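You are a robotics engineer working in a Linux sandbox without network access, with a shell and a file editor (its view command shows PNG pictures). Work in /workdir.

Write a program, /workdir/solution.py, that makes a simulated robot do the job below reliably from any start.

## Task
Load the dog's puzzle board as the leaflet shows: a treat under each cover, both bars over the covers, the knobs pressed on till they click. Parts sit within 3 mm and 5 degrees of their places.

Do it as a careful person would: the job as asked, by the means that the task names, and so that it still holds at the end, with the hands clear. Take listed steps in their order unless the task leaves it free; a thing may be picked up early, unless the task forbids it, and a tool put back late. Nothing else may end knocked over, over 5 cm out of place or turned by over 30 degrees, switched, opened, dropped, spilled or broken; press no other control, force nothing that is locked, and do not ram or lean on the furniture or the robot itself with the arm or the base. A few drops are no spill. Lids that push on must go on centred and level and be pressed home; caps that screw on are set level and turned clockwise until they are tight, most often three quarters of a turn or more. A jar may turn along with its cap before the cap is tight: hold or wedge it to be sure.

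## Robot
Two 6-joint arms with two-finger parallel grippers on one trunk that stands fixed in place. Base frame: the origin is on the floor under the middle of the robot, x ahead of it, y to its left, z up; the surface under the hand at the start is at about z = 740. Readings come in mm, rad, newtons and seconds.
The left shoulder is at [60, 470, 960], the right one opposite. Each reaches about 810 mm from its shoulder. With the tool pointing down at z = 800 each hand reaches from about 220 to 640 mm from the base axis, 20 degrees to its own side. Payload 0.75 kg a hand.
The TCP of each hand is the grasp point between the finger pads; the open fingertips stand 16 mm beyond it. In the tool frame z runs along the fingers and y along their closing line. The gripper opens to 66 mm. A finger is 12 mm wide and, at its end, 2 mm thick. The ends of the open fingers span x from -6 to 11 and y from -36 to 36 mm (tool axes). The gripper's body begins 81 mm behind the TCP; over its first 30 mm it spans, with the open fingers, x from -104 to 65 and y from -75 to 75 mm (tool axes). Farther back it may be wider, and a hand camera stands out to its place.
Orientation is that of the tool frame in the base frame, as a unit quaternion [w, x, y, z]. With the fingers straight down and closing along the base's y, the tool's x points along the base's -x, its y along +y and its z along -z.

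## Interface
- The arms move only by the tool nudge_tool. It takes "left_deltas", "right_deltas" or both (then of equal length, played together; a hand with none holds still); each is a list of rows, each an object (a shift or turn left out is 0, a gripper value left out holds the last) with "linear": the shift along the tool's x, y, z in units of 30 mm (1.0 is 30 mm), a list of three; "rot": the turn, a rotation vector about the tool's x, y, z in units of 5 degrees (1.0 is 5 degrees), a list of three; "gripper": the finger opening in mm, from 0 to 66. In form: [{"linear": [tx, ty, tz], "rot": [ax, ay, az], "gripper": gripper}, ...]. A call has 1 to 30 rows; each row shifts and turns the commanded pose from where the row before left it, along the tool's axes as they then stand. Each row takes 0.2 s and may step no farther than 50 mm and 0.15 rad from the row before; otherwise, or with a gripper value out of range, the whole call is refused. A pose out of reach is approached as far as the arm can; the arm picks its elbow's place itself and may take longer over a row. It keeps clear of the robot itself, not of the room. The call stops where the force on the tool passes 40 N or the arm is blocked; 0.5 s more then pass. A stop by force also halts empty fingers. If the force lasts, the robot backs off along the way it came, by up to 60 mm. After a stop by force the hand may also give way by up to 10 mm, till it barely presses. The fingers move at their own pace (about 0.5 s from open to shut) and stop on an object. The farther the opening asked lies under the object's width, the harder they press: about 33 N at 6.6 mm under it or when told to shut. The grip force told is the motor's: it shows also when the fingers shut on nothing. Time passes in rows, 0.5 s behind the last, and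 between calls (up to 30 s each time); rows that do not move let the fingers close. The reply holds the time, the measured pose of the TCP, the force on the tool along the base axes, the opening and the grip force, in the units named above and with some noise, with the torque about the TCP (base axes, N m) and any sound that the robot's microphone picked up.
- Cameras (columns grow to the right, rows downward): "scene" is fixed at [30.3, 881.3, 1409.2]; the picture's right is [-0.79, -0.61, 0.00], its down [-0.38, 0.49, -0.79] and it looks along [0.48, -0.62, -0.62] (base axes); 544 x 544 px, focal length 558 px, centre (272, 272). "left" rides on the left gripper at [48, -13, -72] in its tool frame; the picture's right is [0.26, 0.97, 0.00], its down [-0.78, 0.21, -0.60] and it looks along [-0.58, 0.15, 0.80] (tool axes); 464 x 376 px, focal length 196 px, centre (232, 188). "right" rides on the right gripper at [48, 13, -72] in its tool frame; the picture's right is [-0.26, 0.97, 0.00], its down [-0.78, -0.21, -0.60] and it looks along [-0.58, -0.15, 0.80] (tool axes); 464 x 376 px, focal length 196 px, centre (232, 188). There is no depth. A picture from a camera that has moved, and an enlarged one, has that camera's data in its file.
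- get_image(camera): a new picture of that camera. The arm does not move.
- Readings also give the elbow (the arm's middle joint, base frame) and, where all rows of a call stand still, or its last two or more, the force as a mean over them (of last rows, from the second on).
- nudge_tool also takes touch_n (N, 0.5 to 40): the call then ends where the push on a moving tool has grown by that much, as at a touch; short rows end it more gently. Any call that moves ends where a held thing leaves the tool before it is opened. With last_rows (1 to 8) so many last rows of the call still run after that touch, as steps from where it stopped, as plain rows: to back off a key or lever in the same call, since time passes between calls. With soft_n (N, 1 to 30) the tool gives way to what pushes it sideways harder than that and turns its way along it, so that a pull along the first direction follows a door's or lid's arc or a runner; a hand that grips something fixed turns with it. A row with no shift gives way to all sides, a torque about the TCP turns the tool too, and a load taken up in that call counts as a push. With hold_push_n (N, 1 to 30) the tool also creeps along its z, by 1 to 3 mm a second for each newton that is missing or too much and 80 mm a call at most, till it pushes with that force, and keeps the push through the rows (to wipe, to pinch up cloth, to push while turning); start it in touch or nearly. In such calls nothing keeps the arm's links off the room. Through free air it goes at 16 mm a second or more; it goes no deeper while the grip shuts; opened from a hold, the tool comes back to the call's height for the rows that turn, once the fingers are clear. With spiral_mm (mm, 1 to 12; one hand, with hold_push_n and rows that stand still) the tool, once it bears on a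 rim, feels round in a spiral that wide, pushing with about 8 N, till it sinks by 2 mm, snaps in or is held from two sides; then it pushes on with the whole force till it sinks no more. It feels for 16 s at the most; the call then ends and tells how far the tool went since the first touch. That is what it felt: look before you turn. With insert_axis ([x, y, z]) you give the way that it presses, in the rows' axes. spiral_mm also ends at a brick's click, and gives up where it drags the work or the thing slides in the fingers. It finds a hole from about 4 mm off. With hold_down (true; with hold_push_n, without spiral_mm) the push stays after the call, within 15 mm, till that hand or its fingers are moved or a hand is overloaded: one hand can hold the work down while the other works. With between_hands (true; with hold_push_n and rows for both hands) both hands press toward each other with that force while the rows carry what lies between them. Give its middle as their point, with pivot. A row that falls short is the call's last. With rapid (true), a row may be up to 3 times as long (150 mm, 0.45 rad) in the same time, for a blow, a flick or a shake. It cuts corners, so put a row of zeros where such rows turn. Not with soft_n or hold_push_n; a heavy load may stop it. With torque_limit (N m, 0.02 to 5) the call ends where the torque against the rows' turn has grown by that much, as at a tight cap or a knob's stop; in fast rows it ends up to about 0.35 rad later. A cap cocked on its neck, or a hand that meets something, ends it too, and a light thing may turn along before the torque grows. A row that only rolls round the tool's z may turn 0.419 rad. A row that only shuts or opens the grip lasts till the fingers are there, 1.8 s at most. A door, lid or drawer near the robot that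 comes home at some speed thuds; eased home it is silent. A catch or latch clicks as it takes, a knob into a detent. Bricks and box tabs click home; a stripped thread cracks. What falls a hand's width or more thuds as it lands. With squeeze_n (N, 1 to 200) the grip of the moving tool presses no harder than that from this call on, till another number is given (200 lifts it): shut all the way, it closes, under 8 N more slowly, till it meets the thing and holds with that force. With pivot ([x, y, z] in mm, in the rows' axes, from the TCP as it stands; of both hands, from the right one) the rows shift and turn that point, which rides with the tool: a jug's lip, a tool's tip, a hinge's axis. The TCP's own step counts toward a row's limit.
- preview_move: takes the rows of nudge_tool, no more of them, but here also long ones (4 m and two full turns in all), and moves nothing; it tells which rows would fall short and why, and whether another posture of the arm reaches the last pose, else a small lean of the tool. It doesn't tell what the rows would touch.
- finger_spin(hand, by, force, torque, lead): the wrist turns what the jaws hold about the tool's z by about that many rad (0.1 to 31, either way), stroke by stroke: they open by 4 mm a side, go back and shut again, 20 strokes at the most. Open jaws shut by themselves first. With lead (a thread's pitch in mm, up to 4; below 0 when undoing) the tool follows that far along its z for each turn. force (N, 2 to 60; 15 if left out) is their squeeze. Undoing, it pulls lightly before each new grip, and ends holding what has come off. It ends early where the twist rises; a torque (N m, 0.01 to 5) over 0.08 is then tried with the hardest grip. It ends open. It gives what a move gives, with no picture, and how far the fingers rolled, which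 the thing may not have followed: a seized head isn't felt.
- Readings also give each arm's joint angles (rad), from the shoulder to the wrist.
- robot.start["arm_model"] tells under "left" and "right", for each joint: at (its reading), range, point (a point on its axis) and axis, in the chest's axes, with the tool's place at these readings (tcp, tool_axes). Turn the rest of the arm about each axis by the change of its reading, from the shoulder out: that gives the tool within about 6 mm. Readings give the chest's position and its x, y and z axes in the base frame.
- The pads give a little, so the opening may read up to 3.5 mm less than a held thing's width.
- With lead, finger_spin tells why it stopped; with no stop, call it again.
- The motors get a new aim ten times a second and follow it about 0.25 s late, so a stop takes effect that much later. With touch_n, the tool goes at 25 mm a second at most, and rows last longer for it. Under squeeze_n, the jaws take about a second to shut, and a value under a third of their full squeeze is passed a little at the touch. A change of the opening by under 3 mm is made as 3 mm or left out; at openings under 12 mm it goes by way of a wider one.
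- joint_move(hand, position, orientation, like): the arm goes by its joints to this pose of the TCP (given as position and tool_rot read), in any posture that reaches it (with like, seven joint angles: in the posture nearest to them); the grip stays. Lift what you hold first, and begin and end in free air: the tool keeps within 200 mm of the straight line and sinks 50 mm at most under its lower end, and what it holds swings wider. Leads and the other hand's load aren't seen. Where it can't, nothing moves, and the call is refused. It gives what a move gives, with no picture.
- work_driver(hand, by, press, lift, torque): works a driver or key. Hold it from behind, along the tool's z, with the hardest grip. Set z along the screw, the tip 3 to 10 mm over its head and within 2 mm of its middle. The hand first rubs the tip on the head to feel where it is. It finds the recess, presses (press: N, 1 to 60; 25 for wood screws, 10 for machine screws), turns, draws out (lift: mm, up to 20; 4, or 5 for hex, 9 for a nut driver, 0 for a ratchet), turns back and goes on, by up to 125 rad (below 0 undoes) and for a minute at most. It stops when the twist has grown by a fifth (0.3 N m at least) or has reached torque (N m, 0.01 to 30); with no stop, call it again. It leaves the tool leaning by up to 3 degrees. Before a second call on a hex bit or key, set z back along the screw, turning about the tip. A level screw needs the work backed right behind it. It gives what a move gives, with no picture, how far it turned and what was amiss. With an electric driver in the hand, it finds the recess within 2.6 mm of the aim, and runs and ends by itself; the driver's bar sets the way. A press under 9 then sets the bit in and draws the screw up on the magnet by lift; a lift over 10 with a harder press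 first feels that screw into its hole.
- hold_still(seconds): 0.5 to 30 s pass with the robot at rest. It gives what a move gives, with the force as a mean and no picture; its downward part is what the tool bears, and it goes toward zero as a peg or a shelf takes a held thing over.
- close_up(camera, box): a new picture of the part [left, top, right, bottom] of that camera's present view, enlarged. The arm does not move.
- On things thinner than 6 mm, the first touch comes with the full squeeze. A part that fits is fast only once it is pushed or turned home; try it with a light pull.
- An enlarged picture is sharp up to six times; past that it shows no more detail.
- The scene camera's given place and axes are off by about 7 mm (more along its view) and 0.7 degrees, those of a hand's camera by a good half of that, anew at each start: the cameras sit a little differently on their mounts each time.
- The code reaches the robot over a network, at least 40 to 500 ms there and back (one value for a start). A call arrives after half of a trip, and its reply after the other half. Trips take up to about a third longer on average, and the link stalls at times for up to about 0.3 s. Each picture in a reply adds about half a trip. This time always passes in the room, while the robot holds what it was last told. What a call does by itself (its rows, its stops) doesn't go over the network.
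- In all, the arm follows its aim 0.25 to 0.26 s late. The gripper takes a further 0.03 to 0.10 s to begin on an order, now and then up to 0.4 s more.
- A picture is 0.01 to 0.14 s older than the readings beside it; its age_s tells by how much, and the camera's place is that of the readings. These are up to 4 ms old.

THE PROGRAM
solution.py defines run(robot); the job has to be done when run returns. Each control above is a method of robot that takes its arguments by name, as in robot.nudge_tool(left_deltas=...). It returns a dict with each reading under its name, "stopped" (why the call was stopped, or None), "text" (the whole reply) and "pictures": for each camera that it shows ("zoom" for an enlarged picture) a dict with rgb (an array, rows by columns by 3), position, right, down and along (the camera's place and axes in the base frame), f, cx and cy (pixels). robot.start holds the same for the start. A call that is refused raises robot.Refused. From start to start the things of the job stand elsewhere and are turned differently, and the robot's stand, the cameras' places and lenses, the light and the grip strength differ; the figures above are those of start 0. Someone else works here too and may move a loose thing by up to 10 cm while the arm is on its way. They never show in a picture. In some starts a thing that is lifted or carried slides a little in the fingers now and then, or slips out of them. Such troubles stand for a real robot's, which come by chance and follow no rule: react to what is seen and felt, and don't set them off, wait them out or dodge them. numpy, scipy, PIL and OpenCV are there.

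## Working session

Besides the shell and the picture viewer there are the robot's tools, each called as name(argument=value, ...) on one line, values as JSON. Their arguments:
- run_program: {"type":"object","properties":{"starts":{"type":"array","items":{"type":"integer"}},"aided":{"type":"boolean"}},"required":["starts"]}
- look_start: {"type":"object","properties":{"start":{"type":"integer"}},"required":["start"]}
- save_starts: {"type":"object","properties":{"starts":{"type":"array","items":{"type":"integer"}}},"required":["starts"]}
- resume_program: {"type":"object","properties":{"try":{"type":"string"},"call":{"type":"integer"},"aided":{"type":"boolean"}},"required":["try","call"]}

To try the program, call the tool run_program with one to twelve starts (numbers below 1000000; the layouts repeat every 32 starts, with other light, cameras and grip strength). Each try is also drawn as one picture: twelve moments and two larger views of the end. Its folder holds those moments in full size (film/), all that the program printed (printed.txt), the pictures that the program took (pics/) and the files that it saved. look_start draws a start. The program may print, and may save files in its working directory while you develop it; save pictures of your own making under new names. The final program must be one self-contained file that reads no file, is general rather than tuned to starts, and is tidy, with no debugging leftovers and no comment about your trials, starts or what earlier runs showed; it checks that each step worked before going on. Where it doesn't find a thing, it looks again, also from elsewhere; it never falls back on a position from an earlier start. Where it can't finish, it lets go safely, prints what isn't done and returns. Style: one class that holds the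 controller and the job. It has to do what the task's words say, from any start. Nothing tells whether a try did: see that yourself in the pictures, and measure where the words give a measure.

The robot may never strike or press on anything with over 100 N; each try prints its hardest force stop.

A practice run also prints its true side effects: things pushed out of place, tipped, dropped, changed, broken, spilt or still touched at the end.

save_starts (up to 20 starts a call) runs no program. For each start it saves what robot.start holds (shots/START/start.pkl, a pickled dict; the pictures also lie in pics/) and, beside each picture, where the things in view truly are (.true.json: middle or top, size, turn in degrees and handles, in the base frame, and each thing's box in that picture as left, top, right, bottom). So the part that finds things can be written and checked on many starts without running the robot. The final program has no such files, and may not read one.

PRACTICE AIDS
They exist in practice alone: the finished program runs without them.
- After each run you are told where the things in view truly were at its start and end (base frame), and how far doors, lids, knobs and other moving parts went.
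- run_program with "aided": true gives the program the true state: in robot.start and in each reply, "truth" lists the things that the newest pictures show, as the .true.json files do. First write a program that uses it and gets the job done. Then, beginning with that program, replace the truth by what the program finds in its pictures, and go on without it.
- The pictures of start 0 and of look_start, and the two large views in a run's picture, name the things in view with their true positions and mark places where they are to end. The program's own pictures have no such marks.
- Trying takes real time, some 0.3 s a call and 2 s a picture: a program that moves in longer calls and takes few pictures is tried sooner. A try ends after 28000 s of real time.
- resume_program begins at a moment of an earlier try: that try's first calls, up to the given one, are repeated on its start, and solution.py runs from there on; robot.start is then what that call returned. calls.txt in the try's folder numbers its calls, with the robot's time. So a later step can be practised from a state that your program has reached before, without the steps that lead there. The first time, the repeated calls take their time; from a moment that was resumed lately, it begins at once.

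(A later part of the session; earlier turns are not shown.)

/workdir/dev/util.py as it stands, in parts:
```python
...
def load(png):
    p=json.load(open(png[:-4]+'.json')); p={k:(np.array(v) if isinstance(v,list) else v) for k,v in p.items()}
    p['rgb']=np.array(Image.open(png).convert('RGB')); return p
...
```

View /workdir/tmp/a.png

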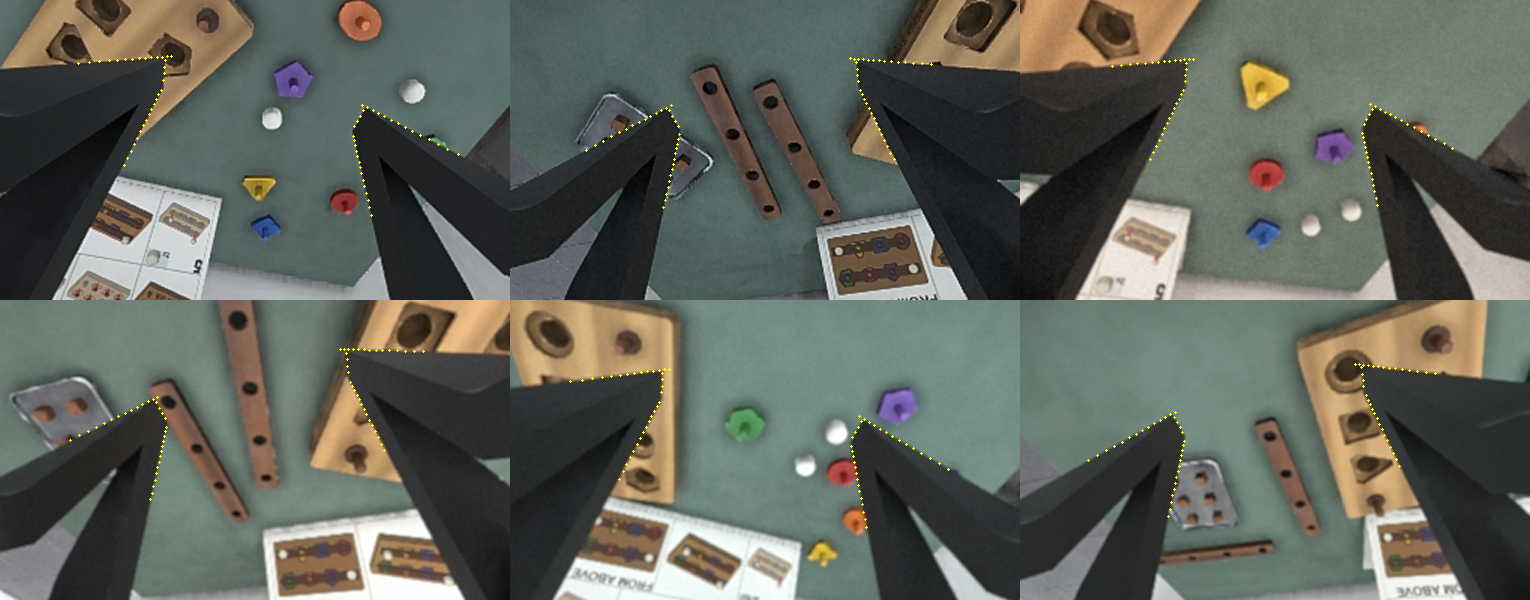

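```bash
cd /workdir; cat > dev/lib1.py <<'EOF'
import numpy as np, pickle, time
from types import SimpleNamespace as Record
from scipy.spatial.transform import Rotation

def turn(axis, angle):
    angle = np.asarray(angle, float)
    i, j = (axis + 1) % 3, (axis + 2) % 3
    T = np.tile(np.eye(4), angle.shape + (1, 1))
    T[..., i, i] = T[..., j, j] = np.cos(angle)
    T[..., j, i] = np.sin(angle)
    T[..., i, j] = -np.sin(angle)
    return T
def shift(x, y, z):
    x, y, z = np.broadcast_arrays(x, y, z)
    T = np.tile(np.eye(4), x.shape + (1, 1))
    T[..., :3, 3] = np.stack([x, y, z], -1)
    return T
inv=np.linalg.inv
def rotvec(T): return Rotation.from_matrix(T[:3,:3]).as_rotvec()
def tool_at(p,yaw,lean): return shift(*p)@turn(2,yaw)@turn(1,np.pi-np.asarray(lean))
def forward(arm,q):
    return (shift(*arm.shoulder)@turn(2,q[...,0])@turn(1,q[...,1])@shift(59.5,0,300)@turn(1,q[...,2])@shift(0,0,300)
            @turn(2,q[...,3])@turn(1,q[...,4])@turn(2,q[...,5])@shift(0,0,199.8))
def inverse(arm,T):
    w=T[...,:3,3]-199.8*T[...,:3,2]-arm.shoulder
    up,fo,off=np.hypot(59.5,300),300.,np.arctan2(59.5,300)
    d=np.linalg.norm(w,axis=-1)
    bend=np.arccos(np.clip((d*d-up*up-fo*fo)/(2*up*fo),-1,1))
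    q1=np.arctan2(w[...,1],w[...,0])
    q2=np.arctan2(np.hypot(w[...,0],w[...,1]),w[...,2])-np.arctan2(fo*np.sin(bend),up+fo*np.cos(bend))-off
    q3=bend+off
    W=turn(1,-q2-q3)@turn(2,-q1)@T
    return np.stack([q1,q2,q3,np.arctan2(W[...,1,2],W[...,0,2]),np.arccos(np.clip(W[...,2,2],-1,1)),np.arctan2(W[...,2,1],-W[...,2,0])],-1)
def ok(q): return (q[...,2]>.5)&(abs(q[...,3])<1.6)&(q[...,4]>.25)&(q[...,4]<2.1)&(abs(q[...,5])<2.9)&(q[...,1]<1.18)
class Dev:
    def __init__(s,robot):
        s.r=robot; s.last=robot.start; s.log=[]
        s.arms={h:Record(hand=h,sign=sg,shoulder=np.array(robot.start['arm_model'][h]['point'][1])+robot.start['chest position'],aim=None,
                lag=np.array([[-.004,-.04,-.017,-.004,-.006,-.005],[.004,-.004,.005,.004,.007,.005]])) for h,sg in(('left',-1),('right',1))}
    def joints(s,a):
        q=np.array(s.last[a.hand+'_joint angles'])[[0,1,3,4,5,6]]*[a.sign,1,1,a.sign,1,a.sign]
        T=forward(a,q); T[:3,3]=s.last[a.hand+'_position']; return inverse(a,T)
    def rec(s,tag,a,r,**kw):
        s.last=r; s.log.append(dict(tag=tag,hand=a.hand,aim=inverse(a,a.aim),q=s.joints(a),r={k:v for k,v in r.items() if k not in('pictures','text')},**kw))
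    def jm(s,a,T):
        x,y,z,w=Rotation.from_matrix(T[:3,:3]).as_quat(); q=inverse(a,T)*[a.sign,1,1,a.sign,1,a.sign]
        try: r=s.r.joint_move(hand=a.hand,position=T[:3,3].tolist(),orientation=[w,x,y,z],like=np.insert(q,2,0).tolist())
        except s.r.Refused as e: print('refused',T[:3,3],e); return False
        a.aim=T; s.rec('jm',a,r); return True
    def send(s,a,poses,**kw):
        rows=[]
        for T in poses:
            D=inv(a.aim)@T; rows.append({'linear':(D[:3,3]/30).tolist(),'rot':(np.degrees(rotvec(D))/5).tolist()}); a.aim=T
        r=s.r.nudge_tool(**{a.hand+'_deltas':rows},**kw); s.rec('send',a,r); return r
    def grip(s,a,g,**kw):
        r=s.r.nudge_tool(**{a.hand+'_deltas':[{'gripper':g}]},**kw); s.rec('grip',a,r); return r
    def glide(s,a,T,rest=1):
        q0=s.joints(a); q1=inverse(a,T); dq=q1-q0; eps=np.array([.0006,.0008,.001,.002,.002,.002])
        lag=np.where(dq>eps,a.lag[1],np.where(dq<-eps,a.lag[0],a.lag.mean(0)))
        n=int(max(1,np.ceil(np.linalg.norm(T[:3,3]-forward(a,q0)[:3,3])/12),np.ceil(abs(dq).max()/.08)))
        s.send(a,[forward(a,q0+dq*k/n+lag) for k in list(range(1,n+1))+[n]*rest])
        q=s.joints(a); s.log[-1].update(tag='glide',goal=q1,q0=q0)
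        for j in range(6):
            if abs(dq[j])>eps[j]:
                k=int(dq[j]>0); a.lag[k,j]+=.6*np.clip(q1[j]-q[j],-.01,.01)
        E=inv(forward(a,q))@T; return E[:3,3],np.degrees(rotvec(E))
    def pic(s,cam,box=None,tag=''):
        if box is None: p=s.r.get_image(camera=cam)['pictures'][cam]
        else: p=s.r.close_up(camera=cam,box=[int(v) for v in box])['pictures']['zoom']
        s.log.append(dict(tag='pic',name=tag,cam=cam,box=box,pic=p,r={k:v for k,v in s.last.items() if k not in('pictures','text')})); return p
    def save(s): pickle.dump(s.log,open('log.pkl','wb'))
EOF
cat dev/lib1.py - > solution.py <<'EOF'
def run(robot):
    np.set_printoptions(precision=1,suppress=True)
    t0=time.time()
    d=Dev(robot); rng=np.random.default_rng(1)
    B=[t for t in robot.start['truth'] if 'board' in t['name']][0]; c=np.array(B['centre'][:2]); d.log.append(dict(tag='truth',B=B))
    park={h:tool_at([330,-a.sign*520,950],0,0) for h,a in d.arms.items()}
    for h,a in d.arms.items(): d.jm(a,park[h])
    d.pic('scene',tag='scene')
    for h,a in d.arms.items():
        for g in (66,40,14):
            d.grip(a,g); d.pic(h,tag='finger'); d.pic(h,[132,90,332,252],tag='finger')
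        d.grip(a,66)
        n=0
        while n<9:
            p=np.r_[c+rng.uniform(-130,130,2),rng.uniform(870,960)]; az=np.arctan2(*(p-a.shoulder)[1::-1])
            T=tool_at(p,az+rng.uniform(-2.8,2.8),rng.uniform(-.4,.5)); q=inverse(a,T)
            cam=T@[48,0,-72,1]; dr=T[:3,:3]@[-.3,0,.95]; hit=cam[:3]+dr*(779-cam[2])/dr[2]
            if not ok(q) or np.linalg.norm(hit[:2]-c)>70 or p[0]>590 or (T@[-110,0,-100,1])[0]>690: continue
            if not d.jm(a,T): continue
            n+=1; e=[d.glide(a,T) for k in range(2)]; d.pic(h,tag='board')
            if n in (2,5):
                for k in range(5):
                    T2=shift(*rng.normal(0,2.5,3))@T@turn(2,rng.normal(0,.02)); e=[d.glide(a,T2) for k in range(4)]
                    d.pic(h,tag='board')
        d.jm(a,park[h])
    d.save(); print('real',time.time()-t0)
EOF
```

```text
(no output)
```

run_program(starts=[0,1,4,5,7,8], aided=true)

```text
start 0: the program ran to its end; ended at 191 s after 197 calls; force stops 0; side effects: none; picture: runs/007_start0/film.png
truly, at the start (base frame, mm): puzzle board middle [469.0, 145.0, 775.0], turned -33.0 degrees; dog treat middle [437.0, -296.0, 752.0], turned -51.0 degrees; dog treat middle [463.0, -337.0, 752.0], turned -70.0 degrees; dog treat middle [478.0, -271.0, 752.0], turned -54.0 degrees; dog treat middle [503.0, -311.0, 752.0], turned -43.0 degrees; dog treat middle [518.0, -245.0, 752.0], turned -63.0 degrees; dog treat middle [544.0, -286.0, 752.0], turned -48.0 degrees; round cover middle [653.0, 558.0, 759.0], turned 33.0 degrees; square cover middle [771.0, 435.0, 759.0], turned 139.0 degrees; triangle cover middle [664.0, 383.0, 759.0], turned 167.0 degrees; hexagon cover middle [504.0, 640.0, 759.0], turned -110.0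 degrees; oval cover middle [349.0, 434.0, 759.0], turned -105.0 degrees; pentagon cover middle [451.0, 376.0, 759.0], turned 173.0 degrees; lock bar middle [570.0, -80.0, 747.0], turned 10.0 degrees; lock bar middle [533.0, -158.0, 747.0], turned -177.0 degrees; lock knob middle [520.0, 368.0, 753.0], turned -47.0 degrees
truly, at the end (base frame, mm): puzzle board middle [469.0, 145.0, 775.0], turned -33.0 degrees; dog treat middle [437.0, -296.0, 752.0], turned -51.0 degrees; dog treat middle [463.0, -337.0, 752.0], turned -70.0 degrees; dog treat middle [478.0, -271.0, 752.0], turned -54.0 degrees; dog treat middle [503.0, -311.0, 752.0], turned -43.0 degrees; dog treat middle [518.0, -245.0, 752.0], turned -63.0 degrees; dog treat middle [544.0, -286.0, 752.0], turned -48.0 degrees; round cover middle [653.0, 558.0, 759.0], turned 33.0 degrees; square cover middle [771.0, 435.0, 759.0], turned 139.0 degrees; triangle cover middle [664.0, 383.0, 759.0], turned 167.0 degrees; hexagon cover middle [504.0, 640.0, 759.0], turned -110.0 degrees; oval cover middle [349.0, 434.0, 759.0], turned -105.0 degrees; pentagon cover middle [451.0, 376.0, 759.0], turned 173.0 degrees; lock bar middle [570.0, -80.0, 747.0], turned 10.0 degrees; lock bar middle [533.0, -158.0, 747.0], turned -177.0 degrees; lock knob middle [416.0, 554.0, 753.0], turned -164.0 degrees
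real 178.42764472961426

start 1: the program ran to its end; ended at 180 s after 197 calls; force stops 0; side effects: none; picture: runs/007_start1/film.png
truly, at the start (base frame, mm): puzzle board middle [465.0, 49.0, 775.0], turned -27.0 degrees; dog treat middle [412.0, -367.0, 752.0], turned -84.0 degrees; dog treat middle [411.0, -415.0, 752.0], turned -103.0 degrees; dog treat middle [460.0, -368.0, 752.0], turned -87.0 degrees; dog treat middle [459.0, -416.0, 752.0], turned -76.0 degrees; dog treat middle [508.0, -369.0, 752.0], turned -96.0 degrees; dog treat middle [507.0, -417.0, 752.0], turned -81.0 degrees; round cover middle [614.0, 312.0, 759.0], turned -66.0 degrees; square cover middle [751.0, 341.0, 759.0], turned -109.0 degrees; triangle cover middle [480.0, 269.0, 759.0], turned -99.0 degrees; hexagon cover middle [278.0, 362.0, 759.0], turned -116.0 degrees; oval cover middle [505.0, 489.0, 759.0], turned -9.0 degrees; pentagon cover middle [537.0, 391.0, 759.0], turned 86.0 degrees; lock bar middle [478.0, -154.0, 747.0], turned -7.0 degrees; lock bar middle [546.0, -244.0, 747.0], turned 4.0 degrees; lock knob middle [710.0, 416.0, 753.0], turned 1.0 degrees
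truly, at the end (base frame, mm): puzzle board middle [465.0, 49.0, 775.0], turned -27.0 degrees; dog treat middle [412.0, -367.0, 752.0], turned -84.0 degrees; dog treat middle [411.0, -415.0, 752.0], turned -103.0 degrees; dog treat middle [460.0, -368.0, 752.0], turned -87.0 degrees; dog treat middle [459.0, -416.0, 752.0], turned -76.0 degrees; dog treat middle [508.0, -369.0, 752.0], turned -96.0 degrees; dog treat middle [507.0, -417.0, 752.0], turned -81.0 degrees; round cover middle [614.0, 312.0, 759.0], turned -66.0 degrees; square cover middle [751.0, 341.0, 759.0], turned -109.0 degrees; triangle cover middle [480.0, 269.0, 759.0], turned -99.0 degrees; oval cover middle [505.0, 489.0, 759.0], turned -9.0 degrees; pentagon cover middle [537.0, 391.0, 759.0], turned 86.0 degrees; lock bar middle [478.0, -154.0, 747.0], turned -7.0 degrees; lock bar middle [546.0, -244.0, 747.0], turned 4.0 degrees; lock knob middle [710.0, 416.0, 753.0], turned 1.0 degrees; lock knob middle [656.0, 470.0, 753.0], turned -112.0 degrees
real 167.50401639938354

start 4: the program ran to its end; ended at 214 s after 197 calls; force stops 0; side effects: none; picture: runs/007_start4/film.png
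truly, at the start (base frame, mm): puzzle board middle [398.0, -10.0, 775.0], turned 107.0 degrees; dog treat middle [408.0, -413.0, 752.0], turned -86.0 degrees; dog treat middle [406.0, -461.0, 752.0], turned -105.0 degrees; dog treat middle [456.0, -416.0, 752.0], turned -89.0 degrees; dog treat middle [454.0, -464.0, 752.0], turned -78.0 degrees; dog treat middle [504.0, -418.0, 752.0], turned -98.0 degrees; dog treat middle [501.0, -466.0, 752.0], turned -83.0 degrees; round cover middle [517.0, 356.0, 759.0], turned 164.0 degrees; square cover middle [409.0, 376.0, 759.0], turned -67.0 degrees; triangle cover middle [579.0, 221.0, 759.0], turned 39.0 degrees; hexagon cover middle [386.0, 289.0, 759.0], turned -154.0 degrees; oval cover middle [749.0, 312.0, 759.0], turned 103.0 degrees; pentagon cover middle [648.0, 481.0, 759.0], turned -82.0 degrees; lock bar middle [639.0, -83.0, 747.0], turned -108.0 degrees; lock bar middle [394.0, -288.0, 747.0], turned -177.0 degrees; lock knob middle [592.0, 340.0, 753.0], turned -90.0 degrees
truly, at the end (base frame, mm): puzzle board middle [398.0, -10.0, 775.0], turned 107.0 degrees; dog treat middle [408.0, -413.0, 752.0], turned -86.0 degrees; dog treat middle [406.0, -461.0, 752.0], turned -105.0 degrees; dog treat middle [456.0, -416.0, 752.0], turned -89.0 degrees; dog treat middle [454.0, -464.0, 752.0], turned -78.0 degrees; dog treat middle [504.0, -418.0, 752.0], turned -98.0 degrees; dog treat middle [501.0, -466.0, 752.0], turned -83.0 degrees; round cover middle [517.0, 356.0, 759.0], turned 164.0 degrees; square cover middle [409.0, 376.0, 759.0], turned -67.0 degrees; triangle cover middle [579.0, 221.0, 759.0], turned 39.0 degrees; hexagon cover middle [386.0, 289.0, 759.0], turned -154.0 degrees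; oval cover middle [749.0, 312.0, 759.0], turned 103.0 degrees; lock bar middle [639.0, -83.0, 747.0], turned -108.0 degrees; lock bar middle [394.0, -288.0, 747.0], turned -177.0 degrees; lock knob middle [642.0, 89.0, 753.0], turned 6.0 degrees; treat tray middle [455.0, -440.0, 746.0], turned -93.0 degrees
real 194.1451587677002

start 5: the program ran to its end; ended at 231 s after 197 calls; force stops 0; side effects: none; picture: runs/007_start5/film.png
truly, at the start (base frame, mm): puzzle board middle [451.0, -32.0, 775.0], turned -76.0 degrees; dog treat middle [596.0, -439.0, 752.0], turned -52.0 degrees; dog treat middle [621.0, -480.0, 752.0], turned -71.0 degrees; dog treat middle [637.0, -414.0, 752.0], turned -55.0 degrees; dog treat middle [662.0, -455.0, 752.0], turned -44.0 degrees; dog treat middle [678.0, -389.0, 752.0], turned -64.0 degrees; dog treat middle [703.0, -430.0, 752.0], turned -49.0 degrees; round cover middle [603.0, 229.0, 759.0], turned 104.0 degrees; square cover middle [479.0, 250.0, 759.0], turned 149.0 degrees; triangle cover middle [348.0, 211.0, 759.0], turned 164.0 degrees; hexagon cover middle [431.0, 401.0, 759.0], turned 142.0 degrees; oval cover middle [610.0, 396.0, 759.0], turned 175.0 degrees; pentagon cover middle [619.0, 487.0, 759.0], turned -84.0 degrees; lock bar middle [565.0, -235.0, 747.0], turned 0.0 degrees; lock bar middle [463.0, -294.0, 747.0], turned -179.0 degrees; lock knob middle [672.0, 176.0, 753.0], turned 10.0 degrees
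truly, at the end (base frame, mm): puzzle board middle [451.0, -32.0, 775.0], turned -76.0 degrees; dog treat middle [596.0, -439.0, 752.0], turned -52.0 degrees; dog treat middle [621.0, -480.0, 752.0], turned -71.0 degrees; dog treat middle [637.0, -414.0, 752.0], turned -55.0 degrees; dog treat middle [662.0, -455.0, 752.0], turned -44.0 degrees; dog treat middle [678.0, -389.0, 752.0], turned -64.0 degrees; dog treat middle [703.0, -430.0, 752.0], turned -49.0 degrees; round cover middle [603.0, 229.0, 759.0], turned 104.0 degrees; square cover middle [479.0, 250.0, 759.0], turned 149.0 degrees; triangle cover middle [348.0, 211.0, 759.0], turned 164.0 degrees; hexagon cover middle [431.0, 401.0, 759.0], turned 142.0 degrees; oval cover middle [610.0, 396.0, 759.0], turned 175.0 degrees; pentagon cover middle [619.0, 487.0, 759.0], turned -84.0 degrees; lock bar middle [565.0, -235.0, 747.0], turned 0.0 degrees; lock bar middle [463.0, -294.0, 747.0], turned -179.0 degrees; lock knob middle [672.0, 176.0, 753.0], turned 10.0 degrees
real 200.0607295036316

start 7: the program ran to its end; ended at 218 s after 197 calls; force stops 0; side effects: none; picture: runs/007_start7/film.png
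truly, at the start (base frame, mm): puzzle board middle [465.0, -26.0, 775.0], turned 0.0 degrees; dog treat middle [607.0, -399.0, 752.0], turned -109.0 degrees; dog treat middle [586.0, -442.0, 752.0], turned -128.0 degrees; dog treat middle [650.0, -420.0, 752.0], turned -112.0 degrees; dog treat middle [629.0, -463.0, 752.0], turned -101.0 degrees; dog treat middle [693.0, -441.0, 752.0], turned -121.0 degrees; dog treat middle [672.0, -484.0, 752.0], turned -106.0 degrees; round cover middle [454.0, 149.0, 759.0], turned -130.0 degrees; square cover middle [553.0, 445.0, 759.0], turned 101.0 degrees; triangle cover middle [690.0, 241.0, 759.0], turned 176.0 degrees; hexagon cover middle [318.0, 206.0, 759.0], turned -17.0 degrees; oval cover middle [604.0, 190.0, 759.0], turned -98.0 degrees; pentagon cover middle [420.0, 416.0, 759.0], turned 161.0 degrees; lock bar middle [494.0, -192.0, 747.0], turned -179.0 degrees; lock bar middle [427.0, -309.0, 747.0], turned -176.0 degrees; lock knob middle [509.0, 304.0, 753.0], turned -66.0 degrees
truly, at the end (base frame, mm): puzzle board middle [465.0, -26.0, 775.0], turned 0.0 degrees; dog treat middle [607.0, -399.0, 752.0], turned -109.0 degrees; dog treat middle [586.0, -442.0, 752.0], turned -128.0 degrees; dog treat middle [650.0, -420.0, 752.0], turned -112.0 degrees; dog treat middle [629.0, -463.0, 752.0], turned -101.0 degrees; dog treat middle [693.0, -441.0, 752.0], turned -121.0 degrees; dog treat middle [672.0, -484.0, 752.0], turned -106.0 degrees; round cover middle [454.0, 149.0, 759.0], turned -130.0 degrees; triangle cover middle [690.0, 241.0, 759.0], turned 176.0 degrees; hexagon cover middle [318.0, 206.0, 759.0], turned -17.0 degrees; oval cover middle [604.0, 190.0, 759.0], turned -98.0 degrees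; pentagon cover middle [420.0, 416.0, 759.0], turned 161.0 degrees; lock bar middle [494.0, -192.0, 747.0], turned -179.0 degrees; lock bar middle [427.0, -309.0, 747.0], turned -176.0 degrees; lock knob middle [624.0, 317.0, 753.0], turned -143.0 degrees; treat tray middle [639.0, -441.0, 746.0], turned -116.0 degrees
real 196.64950585365295

start 8: the program ran to its end; ended at 207 s after 197 calls; force stops 0; side effects: none; picture: runs/007_start8/film.png
truly, at the start (base frame, mm): puzzle board middle [373.0, 99.0, 775.0], turned 90.0 degrees; dog treat middle [496.0, -217.0, 752.0], turned -82.0 degrees; dog treat middle [496.0, -265.0, 752.0], turned -101.0 degrees; dog treat middle [544.0, -216.0, 752.0], turned -85.0 degrees; dog treat middle [544.0, -264.0, 752.0], turned -74.0 degrees; dog treat middle [592.0, -216.0, 752.0], turned -94.0 degrees; dog treat middle [592.0, -264.0, 752.0], turned -79.0 degrees; round cover middle [370.0, 333.0, 759.0], turned 67.0 degrees; square cover middle [527.0, 560.0, 759.0], turned -78.0 degrees; triangle cover middle [565.0, 35.0, 759.0], turned 99.0 degrees; hexagon cover middle [495.0, 354.0, 759.0], turned -82.0 degrees; oval cover middle [641.0, 112.0, 759.0], turned -86.0 degrees; pentagon cover middle [622.0, 461.0, 759.0], turned -156.0 degrees; lock bar middle [536.0, -93.0, 747.0], turned 2.0 degrees; lock bar middle [555.0, -150.0, 747.0], turned -180.0 degrees; lock knob middle [726.0, 416.0, 753.0], turned -56.0 degrees
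truly, at the end (base frame, mm): puzzle board middle [373.0, 99.0, 775.0], turned 90.0 degrees; dog treat middle [496.0, -217.0, 752.0], turned -82.0 degrees; dog treat middle [496.0, -265.0, 752.0], turned -101.0 degrees; dog treat middle [544.0, -216.0, 752.0], turned -85.0 degrees; dog treat middle [544.0, -264.0, 752.0], turned -74.0 degrees; dog treat middle [592.0, -216.0, 752.0], turned -94.0 degrees; dog treat middle [592.0, -264.0, 752.0], turned -79.0 degrees; round cover middle [370.0, 333.0, 759.0], turned 67.0 degrees; square cover middle [527.0, 560.0, 759.0], turned -78.0 degrees; triangle cover middle [565.0, 35.0, 759.0], turned 99.0 degrees; hexagon cover middle [495.0, 354.0, 759.0], turned -82.0 degrees; oval cover middle [641.0, 112.0, 759.0], turned -86.0 degrees; pentagon cover middle [622.0, 461.0, 759.0], turned -156.0 degrees; lock bar middle [536.0, -93.0, 747.0], turned 2.0 degrees; lock bar middle [555.0, -150.0, 747.0], turned -180.0 degrees; lock knob middle [726.0, 416.0, 753.0], turned -56.0 degrees
real 186.9050874710083
```

```bash
cd /workdir; ls runs; tail -n 3 runs/*/printed.txt | grep -a "real\|refused"
```

```text
002_start0
003_start0
004_start0
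005_start3
006_start1
007_start0
007_start1
007_start4
007_start5
007_start7
007_start8
real 178.42764472961426
real 167.50401639938354
real 194.1451587677002
real 200.0607295036316
real 196.64950585365295
real 186.9050874710083
```

```bash
cd /workdir; python3 - <<'EOF'
import sys; sys.path.insert(0,'dev')
from lib1 import *
np.set_printoptions(precision=1,suppress=True,linewidth=200)
E={}
for s in (0,1,4,5,7,8):
    L=pickle.load(open(f'runs/007_start{s}/log.pkl','rb')); k=0; seq=[]
    for l in L:
        if l['tag']=='glide':
            a=Record(shoulder=np.array([60,470 if l['hand']=='left' else -470,960.]))
            G=forward(a,l['goal']); T=forward(a,l['q']); seq.append((np.r_[T[:3,3]-G[:3,3],np.degrees(np.linalg.norm(rotvec(inv(T)@G)))],l))
        elif seq:
            for i,(e,l) in enumerate(seq): E.setdefault((len(seq),i),[]).append(e)
            if s==4 and len(seq)==4 and k<3:
                k+=1
                for e,l in seq: print(e,'dq',(l['goal']-l['q0'])*1e3,'err',(l['q']-l['goal'])*1e3,'lag',(l['aim']-l['q'])*1e3)
                print()
            seq=[]
np.set_printoptions(precision=2)
for k,v in E.items(): print(k,np.sqrt(np.mean(np.square(v),0)),np.abs(v).max(0))
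# mount as read
for s in (0,4):
  L=pickle.load(open(f'runs/007_start{s}/log.pkl','rb')); M={'left':[],'right':[]}
  for l in L:
    if l['tag']=='pic' and l['name']=='board':
        h=l['cam']; w,x,y,z=l['r'][h+'_tool_rot']; R=Rotation.from_quat([x,y,z,w]).as_matrix()
        M[h].append(R.T@(l['pic']['position']-l['r'][h+'_position']))
  for h in M: print(h,np.mean(M[h],0),np.std(M[h],0))
EOF
```

```text
[-1.5  0.6 -0.5  0.4] dq [ -3.1   4.6 -14.   -1.1  10.9  -7.9] err [-1.3 -0.4  1.9 -0.9  4.   3.2] lag [ -0.8  -3.6 -13.1   0.1   0.8  -4.5]
[ 1.  -0.7  2.8  0.3] dq [ 1.3  0.4 -1.9  0.9 -4.  -3.2] err [ 1.1 -1.5 -6.2 -0.9  3.2 -1. ] lag [  2.4 -23.8  -6.1   0.1  -4.5  -2.2]
[ 0.1 -0.6  0.1  0.2] dq [-1.1  1.5  6.2  0.9 -3.2  1. ] err [-0.3 -0.4  0.8 -0.8 -4.  -1.7] lag [-1.1 -3.4 -4.6 -0.   0.9  0.4]
[-0.4 -0.4  1.1  0.1] dq [ 0.3  0.4 -0.8  0.8  4.   1.7] err [-0.7 -0.9 -2.  -0.7  2.3 -2.1] lag [  1.6 -24.3  -4.4  -0.1   0.    0.8]

[ 0.5 -0.7  1.3  0.2] dq [ 6.5  0.6  3.7 -0.4 -3.3 -2.2] err [-0.   0.1 -4.3  0.1  1.3 -1.3] lag [  2.9 -25.3   0.   -0.9  -2.   -1.3]
[ 0.5 -0.5  1.1  0.3] dq [ 0.  -0.1  4.3 -0.1 -1.3  1.3] err [-0.5 -1.8 -0.   2.1 -3.1 -1.6] lag [  1.3 -23.4  -1.7  -2.9   2.8   0.7]
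[-0.7 -0.2 -1.3  0.3] dq [ 0.5  1.8  0.  -2.1  3.1  1.6] err [-0.   1.4  2.1 -3.9 -2.3 -1.4] lag [ 0.9 -4.9 -7.2 -0.6  3.3  0.5]
[-0.6  0.2 -1.3  0.2] dq [ 0.  -1.4 -2.1  3.9  2.3  1.4] err [-0.1  1.8  1.1 -1.8  0.3 -1.5] lag [  1.  -48.6  -9.6   4.7   2.1   0.6]

[ 1.   1.9 -2.7  0.1] dq [ -4.2   3.2 -15.5   2.9   8.9  40.9] err [  2.9  -1.4  11.8   1.1 -10.    3.2] lag [ -4.1  -3.  -21.    2.8  12.2  -3.1]
[-0.2  0.1 -0.8  0.4] dq [ -2.9   1.4 -11.8  -1.1  10.   -3.2] err [-0.5  5.4 -7.7  1.2  9.7  0.3] lag [-2.4 -8.9 -7.6 -0.7 -1.5 -2.1]
[ 0.5 -0.9  0.6  0.3] dq [ 0.5 -5.4  7.7 -1.2 -9.7 -0.3] err [-0.6 -0.1 -1.3  1.1 -3.2  0.5] lag [  0.7 -47.8  -0.4  -0.6   1.7  -2.5]
[ 0.4 -0.7  0.7  0.2] dq [ 0.6  0.1  1.3 -1.1  3.2 -0.5] err [-0.5  0.4 -2.8  1.1 -0.2  0.5] lag [  0.6 -27.7   1.9  -0.6   2.6  -2.5]

(2, 0) [1.14 1.32 3.58 0.5 ] [ 3.7   5.49 20.64  2.08]
(2, 1) [0.95 1.14 2.6  0.43] [ 3.54  4.83 12.94  1.81]
(4, 0) [1.07 1.01 1.99 0.38] [3.09 3.5  8.27 1.03]
(4, 1) [0.82 0.9  1.8  0.37] [2.71 2.31 6.87 1.14]
(4, 2) [0.85 0.94 2.32 0.39] [ 3.56  4.63 10.74  1.86]
(4, 3) [0.78 0.79 2.15 0.37] [2.47 2.56 9.37 1.11]
left [ 48.47 -12.77 -73.12] [0.24 0.54 0.22]
right [ 48.77  12.9  -72.46] [0.31 0.17 0.16]
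left [ 48.13 -12.79 -73.47] [0.28 0.58 0.21]
right [ 48.45  12.47 -72.22] [0.34 0.44 0.2 ]
```

```bash
cd /workdir; cat dev/lib1.py - > solution.py <<'EOF'
def run(robot):
    d=Dev(robot); a=d.arms['left']; rng=np.random.default_rng(0)
    d.jm(d.arms['right'],tool_at([330,-520,950],0,0))
    T=tool_at([560,400,880],0,0.1); d.jm(a,T); q=inverse(a,T)
    def go(qs,name,**kw): d.send(a,[forward(a,x) for x in qs]); d.log[-1].update(name=name,**kw)
    I=np.eye(6)
    for j,amp in ((1,.05),(2,.03),(4,.02),(0,.012)):
        for v in (amp,-amp,0):
            for k in range(4): go([q+I[j]*v],'step',j=j)
        for v in np.r_[np.linspace(0,amp,7)[1:],np.linspace(amp,-amp,13)[1:],np.linspace(-amp,0,7)[1:]]: go([q+I[j]*v],'loop',j=j)
    A=np.array([.008,.03,.018,.008,.012,.008])
    for mode,env in (('d8',np.linspace(1,.1,8)),('d14',np.linspace(1,.1,14)),('d8x2',np.repeat(np.linspace(1,.1,8),2))):
      for k in range(8):
        g=q+rng.normal(0,.008,6); sg=(-1.)**(np.arange(len(env))//(2 if mode=='d8x2' else 1))
        go([g+A*e*s for e,s in zip(env,sg)]+[g],mode)
    d.save()
EOF
```

```text
(no output)
```

run_program(starts=[4,5])

```text
start 4: the program crashed; ended at 8 s after 7 calls; force stops 0; side effects: none; picture: runs/008_start4/film.png
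truly, at the start (base frame, mm): puzzle board middle [398.0, -10.0, 775.0], turned 107.0 degrees; dog treat middle [408.0, -413.0, 752.0], turned -86.0 degrees; dog treat middle [406.0, -461.0, 752.0], turned -105.0 degrees; dog treat middle [456.0, -416.0, 752.0], turned -89.0 degrees; dog treat middle [454.0, -464.0, 752.0], turned -78.0 degrees; dog treat middle [504.0, -418.0, 752.0], turned -98.0 degrees; dog treat middle [501.0, -466.0, 752.0], turned -83.0 degrees; round cover middle [517.0, 356.0, 759.0], turned 164.0 degrees; square cover middle [409.0, 376.0, 759.0], turned -67.0 degrees; triangle cover middle [579.0, 221.0, 759.0], turned 39.0 degrees; hexagon cover middle [386.0, 289.0, 759.0], turned -154.0 degrees; oval cover middle [749.0, 312.0, 759.0], turned 103.0 degrees; pentagon cover middle [648.0, 481.0, 759.0], turned -82.0 degrees; lock bar middle [639.0, -83.0, 747.0], turned -108.0 degrees; lock bar middle [394.0, -288.0, 747.0], turned -177.0 degrees; lock knob middle [592.0, 340.0, 753.0], turned -90.0 degrees
truly, at the end (base frame, mm): puzzle board middle [398.0, -10.0, 775.0], turned 107.0 degrees; dog treat middle [408.0, -413.0, 752.0], turned -86.0 degrees; dog treat middle [406.0, -461.0, 752.0], turned -105.0 degrees; dog treat middle [456.0, -416.0, 752.0], turned -89.0 degrees; dog treat middle [454.0, -464.0, 752.0], turned -78.0 degrees; dog treat middle [504.0, -418.0, 752.0], turned -98.0 degrees; dog treat middle [501.0, -466.0, 752.0], turned -83.0 degrees; round cover middle [517.0, 356.0, 759.0], turned 164.0 degrees; square cover middle [409.0, 376.0, 759.0], turned -67.0 degrees; triangle cover middle [579.0, 221.0, 759.0], turned 39.0 degrees; hexagon cover middle [386.0, 289.0, 759.0], turned -154.0 degrees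; oval cover middle [749.0, 312.0, 759.0], turned 103.0 degrees; pentagon cover middle [648.0, 481.0, 759.0], turned -82.0 degrees; lock bar middle [639.0, -83.0, 747.0], turned -108.0 degrees; lock bar middle [394.0, -288.0, 747.0], turned -177.0 degrees; lock knob middle [592.0, 340.0, 753.0], turned -90.0 degrees
Traceback (most recent call last):
  File "solution.py", line 80, in run
    for k in range(4): go([q+I[j]*v],'step',j=j)
                       ~~^^^^^^^^^^^^^^^^^^^^^^^
  File "solution.py", line 76, in go
    def go(qs,name,**kw): d.send(a,[forward(a,x) for x in qs]); d.log[-1].update(name=name,**kw)
                          ~~~~~~^^^^^^^^^^^^^^^^^^^^^^^^^^^^^^
  File "solution.py", line 54, in send
    r=s.r.nudge_tool(**{a.hand+'_deltas':rows},**kw); s.rec('send',a,r); return r
Refused: row 1 steps farther than a row can; nothing moved

start 5: the program crashed; ended at 8 s after 7 calls; force stops 0; side effects: none; picture: runs/008_start5/film.png
truly, at the start (base frame, mm): puzzle board middle [451.0, -32.0, 775.0], turned -76.0 degrees; dog treat middle [596.0, -439.0, 752.0], turned -52.0 degrees; dog treat middle [621.0, -480.0, 752.0], turned -71.0 degrees; dog treat middle [637.0, -414.0, 752.0], turned -55.0 degrees; dog treat middle [662.0, -455.0, 752.0], turned -44.0 degrees; dog treat middle [678.0, -389.0, 752.0], turned -64.0 degrees; dog treat middle [703.0, -430.0, 752.0], turned -49.0 degrees; round cover middle [603.0, 229.0, 759.0], turned 104.0 degrees; square cover middle [479.0, 250.0, 759.0], turned 149.0 degrees; triangle cover middle [348.0, 211.0, 759.0], turned 164.0 degrees; hexagon cover middle [431.0, 401.0, 759.0], turned 142.0 degrees; oval cover middle [610.0, 396.0, 759.0], turned 175.0 degrees; pentagon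 cover middle [619.0, 487.0, 759.0], turned -84.0 degrees; lock bar middle [565.0, -235.0, 747.0], turned 0.0 degrees; lock bar middle [463.0, -294.0, 747.0], turned -179.0 degrees; lock knob middle [672.0, 176.0, 753.0], turned 10.0 degrees
truly, at the end (base frame, mm): puzzle board middle [451.0, -32.0, 775.0], turned -76.0 degrees; dog treat middle [596.0, -439.0, 752.0], turned -52.0 degrees; dog treat middle [621.0, -480.0, 752.0], turned -71.0 degrees; dog treat middle [637.0, -414.0, 752.0], turned -55.0 degrees; dog treat middle [662.0, -455.0, 752.0], turned -44.0 degrees; dog treat middle [678.0, -389.0, 752.0], turned -64.0 degrees; dog treat middle [703.0, -430.0, 752.0], turned -49.0 degrees; round cover middle [603.0, 229.0, 759.0], turned 104.0 degrees; square cover middle [479.0, 250.0, 759.0], turned 149.0 degrees; triangle cover middle [348.0, 211.0, 759.0], turned 164.0 degrees; hexagon cover middle [431.0, 401.0, 759.0], turned 142.0 degrees; oval cover middle [610.0, 396.0, 759.0], turned 175.0 degrees; pentagon cover middle [619.0, 487.0, 759.0], turned -84.0 degrees; lock bar middle [565.0, -235.0, 747.0], turned 0.0 degrees; lock bar middle [463.0, -294.0, 747.0], turned -179.0 degrees; lock knob middle [672.0, 176.0, 753.0], turned 10.0 degrees
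Traceback (most recent call last):
  File "solution.py", line 80, in run
    for k in range(4): go([q+I[j]*v],'step',j=j)
                       ~~^^^^^^^^^^^^^^^^^^^^^^^
  File "solution.py", line 76, in go
    def go(qs,name,**kw): d.send(a,[forward(a,x) for x in qs]); d.log[-1].update(name=name,**kw)
                          ~~~~~~^^^^^^^^^^^^^^^^^^^^^^^^^^^^^^
  File "solution.py", line 54, in send
    r=s.r.nudge_tool(**{a.hand+'_deltas':rows},**kw); s.rec('send',a,r); return r
Refused: row 1 steps farther than a row can; nothing moved
```

```bash
cd /workdir; python3 - <<'EOF'
import sys; sys.path.insert(0,'dev')
from lib1 import *
import glob
np.set_printoptions(precision=1,suppress=True,linewidth=250)
for d in sorted(glob.glob('runs/008*')):
    L=[l for l in pickle.load(open(d+'/log.pkl','rb')) if 'name' in l]
    q0=L[11]['aim']
    for j in (1,2,4,0):
        for n in ('step','loop'):
            S=[l for l in L if l['name']==n and l['j']==j]
            print(j,n,'cmd',np.array([l['aim'][j]-q0[j] for l in S]).round(4)*1e3); print('       q  ',np.array([l['q'][j]-q0[j] for l in S])*1e3)
    for m in ('d8','d14','d8x2'):
        E=np.array([l['aim']-l['q'] for l in L if l['name']==m])*1e3; print(m,E.mean(0),E.std(0))
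    print('dt',L[1]['r']['t']-L[0]['r']['t'])
EOF
```

```text
Traceback (most recent call last):
  File "<stdin>", line 6, in <module>
FileNotFoundError: [Errno 2] No such file or directory: 'runs/008_start4/log.pkl'
```

```bash
cd /workdir; sed -i "s/            for k in range(4): go(\[q+I\[j\]\*v\],'step',j=j)/            for k in range(4): go([q]*(k==0 and v<0)+[q+I[j]*v],'step',j=j)/" solution.py
```

```text
(no output)
```

run_program(starts=[5])

```text
start 5: the program ran to its end; ended at 238 s after 170 calls; force stops 0; side effects: none; picture: runs/009_start5/film.png
truly, at the start (base frame, mm): puzzle board middle [451.0, -32.0, 775.0], turned -76.0 degrees; dog treat middle [596.0, -439.0, 752.0], turned -52.0 degrees; dog treat middle [621.0, -480.0, 752.0], turned -71.0 degrees; dog treat middle [637.0, -414.0, 752.0], turned -55.0 degrees; dog treat middle [662.0, -455.0, 752.0], turned -44.0 degrees; dog treat middle [678.0, -389.0, 752.0], turned -64.0 degrees; dog treat middle [703.0, -430.0, 752.0], turned -49.0 degrees; round cover middle [603.0, 229.0, 759.0], turned 104.0 degrees; square cover middle [479.0, 250.0, 759.0], turned 149.0 degrees; triangle cover middle [348.0, 211.0, 759.0], turned 164.0 degrees; hexagon cover middle [431.0, 401.0, 759.0], turned 142.0 degrees; oval cover middle [610.0, 396.0, 759.0], turned 175.0 degrees; pentagon cover middle [619.0, 487.0, 759.0], turned -84.0 degrees; lock bar middle [565.0, -235.0, 747.0], turned 0.0 degrees; lock bar middle [463.0, -294.0, 747.0], turned -179.0 degrees; lock knob middle [672.0, 176.0, 753.0], turned 10.0 degrees
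truly, at the end (base frame, mm): puzzle board middle [451.0, -32.0, 775.0], turned -76.0 degrees; dog treat middle [596.0, -439.0, 752.0], turned -52.0 degrees; dog treat middle [621.0, -480.0, 752.0], turned -71.0 degrees; dog treat middle [637.0, -414.0, 752.0], turned -55.0 degrees; dog treat middle [662.0, -455.0, 752.0], turned -44.0 degrees; dog treat middle [678.0, -389.0, 752.0], turned -64.0 degrees; dog treat middle [703.0, -430.0, 752.0], turned -49.0 degrees; round cover middle [603.0, 229.0, 759.0], turned 104.0 degrees; square cover middle [479.0, 250.0, 759.0], turned 149.0 degrees; triangle cover middle [348.0, 211.0, 759.0], turned 164.0 degrees; hexagon cover middle [431.0, 401.0, 759.0], turned 142.0 degrees; oval cover middle [610.0, 396.0, 759.0], turned 175.0 degrees; pentagon cover middle [619.0, 487.0, 759.0], turned -84.0 degrees; lock bar middle [565.0, -235.0, 747.0], turned 0.0 degrees; lock bar middle [463.0, -294.0, 747.0], turned -179.0 degrees; lock knob middle [672.0, 176.0, 753.0], turned 10.0 degrees
```

```bash
cd /workdir; python3 - <<'EOF'
import sys; sys.path.insert(0,'dev')
from lib1 import *
import glob
np.set_printoptions(precision=1,suppress=True,linewidth=250)
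for d in sorted(glob.glob('runs/009*')):
    L=[l for l in pickle.load(open(d+'/log.pkl','rb')) if 'name' in l]
    q0=L[11]['aim']
    for j in (1,2,4,0):
        for n in ('step','loop'):
            S=[l for l in L if l['name']==n and l['j']==j]
            print(j,n,'cmd',np.array([l['aim'][j]-q0[j] for l in S]).round(4)*1e3); print('       q  ',np.array([l['q'][j]-q0[j] for l in S])*1e3)
    for m in ('d8','d14','d8x2'):
        E=np.array([l['aim']-l['q'] for l in L if l['name']==m])*1e3; print(m,E.mean(0),E.std(0))
    print('dt',L[1]['r']['t']-L[0]['r']['t'])
EOF
```

```text
1 step cmd [ 50.  50.  50.  50. -50. -50. -50. -50.   0.   0.   0.   0.]
       q   [47.5 49.3 50.7 50.3  5.9  3.6  1.1  2.9  3.1  4.3  4.1  5.5]
1 loop cmd [  8.3  16.7  25.   33.3  41.7  50.   41.7  33.3  25.   16.7   8.3   0.   -8.3 -16.7 -25.  -33.3 -41.7 -50.  -41.7 -33.3 -25.  -16.7  -8.3   0. ]
       q   [12.5 23.5 28.8 37.2 45.  54.  55.3 55.1 54.9 53.6 53.  46.5 43.2 31.9 19.  18.6  8.5 -0.4 -0.8 -2.2 -1.  -2.1 -1.8  5.3]
2 step cmd [ 30.  30.  30.  30. -30. -30. -30. -30.   0.   0.   0.   0.]
       q   [ 23.   25.9  25.6  27.2 -17.1 -21.2 -22.5 -23.8  -1.2   1.5   3.1  -0.1]
2 loop cmd [  5.  10.  15.  20.  25.  30.  25.  20.  15.  10.   5.   0.  -5. -10. -15. -20. -25. -30. -25. -20. -15. -10.  -5.   0.]
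       q   [ 10.2  12.2  15.9  22.8  23.6  33.   30.6  31.6  23.   21.8  18.5  13.8   6.4   4.2  -1.5  -8.  -14.6 -19.8 -21.2 -19.8 -14.7 -14.  -11.1  -5.9]
4 step cmd [ 20.  20.  20.  20. -20. -20. -20. -20.   0.   0.   0.   0.]
       q   [ 19.2  20.5  22.6  21.8 -11.7 -13.7  -7.8  -8.1  -3.2  -4.5  -5.5  -4.6]
4 loop cmd [  3.3   6.7  10.   13.3  16.7  20.   16.7  13.3  10.    6.7   3.3   0.   -3.3  -6.7 -10.  -13.3 -16.7 -20.  -16.7 -13.3 -10.   -6.7  -3.3   0. ]
       q   [ -2.5  -2.9   2.8   4.4  15.2  18.7  18.3  16.    7.3   6.5   6.5   6.9   5.8   2.9  -4.8  -4.6 -10.8 -10.6  -9.8 -10.9 -17.  -15.9  -3.2  -4.7]
0 step cmd [ 12.  12.  12.  12. -12. -12. -12. -12.   0.   0.   0.   0.]
       q   [  9.4   9.8  10.1  10.7  -9.2  -9.7 -10.  -10.2  -2.2  -1.9  -1.7  -1.2]
0 loop cmd [  2.   4.   6.   8.  10.  12.  10.   8.   6.   4.   2.   0.  -2.  -4.  -6.  -8. -10. -12. -10.  -8.  -6.  -4.  -2.   0.]
       q   [ -0.4   1.    3.    4.8   5.2   9.6   9.7   9.6   9.4   7.1   6.3   5.    2.7  -0.3  -1.9  -6.   -8.2 -10.  -10.1 -10.1  -9.8  -5.5  -2.   -1. ]
d8 [ -0.3 -26.2  -3.4   1.3  -2.4  -1.5] [1.  3.3 3.8 1.6 2.2 3. ]
d14 [  0.1 -26.2  -5.    0.8   1.6  -1.2] [1.8 5.7 3.9 1.8 2.2 3.4]
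d8x2 [ -0.6 -28.8  -6.3   1.6   3.4  -0.7] [2.3 4.3 7.  1.1 4.6 2.7]
dt 1.0999999999999996
```

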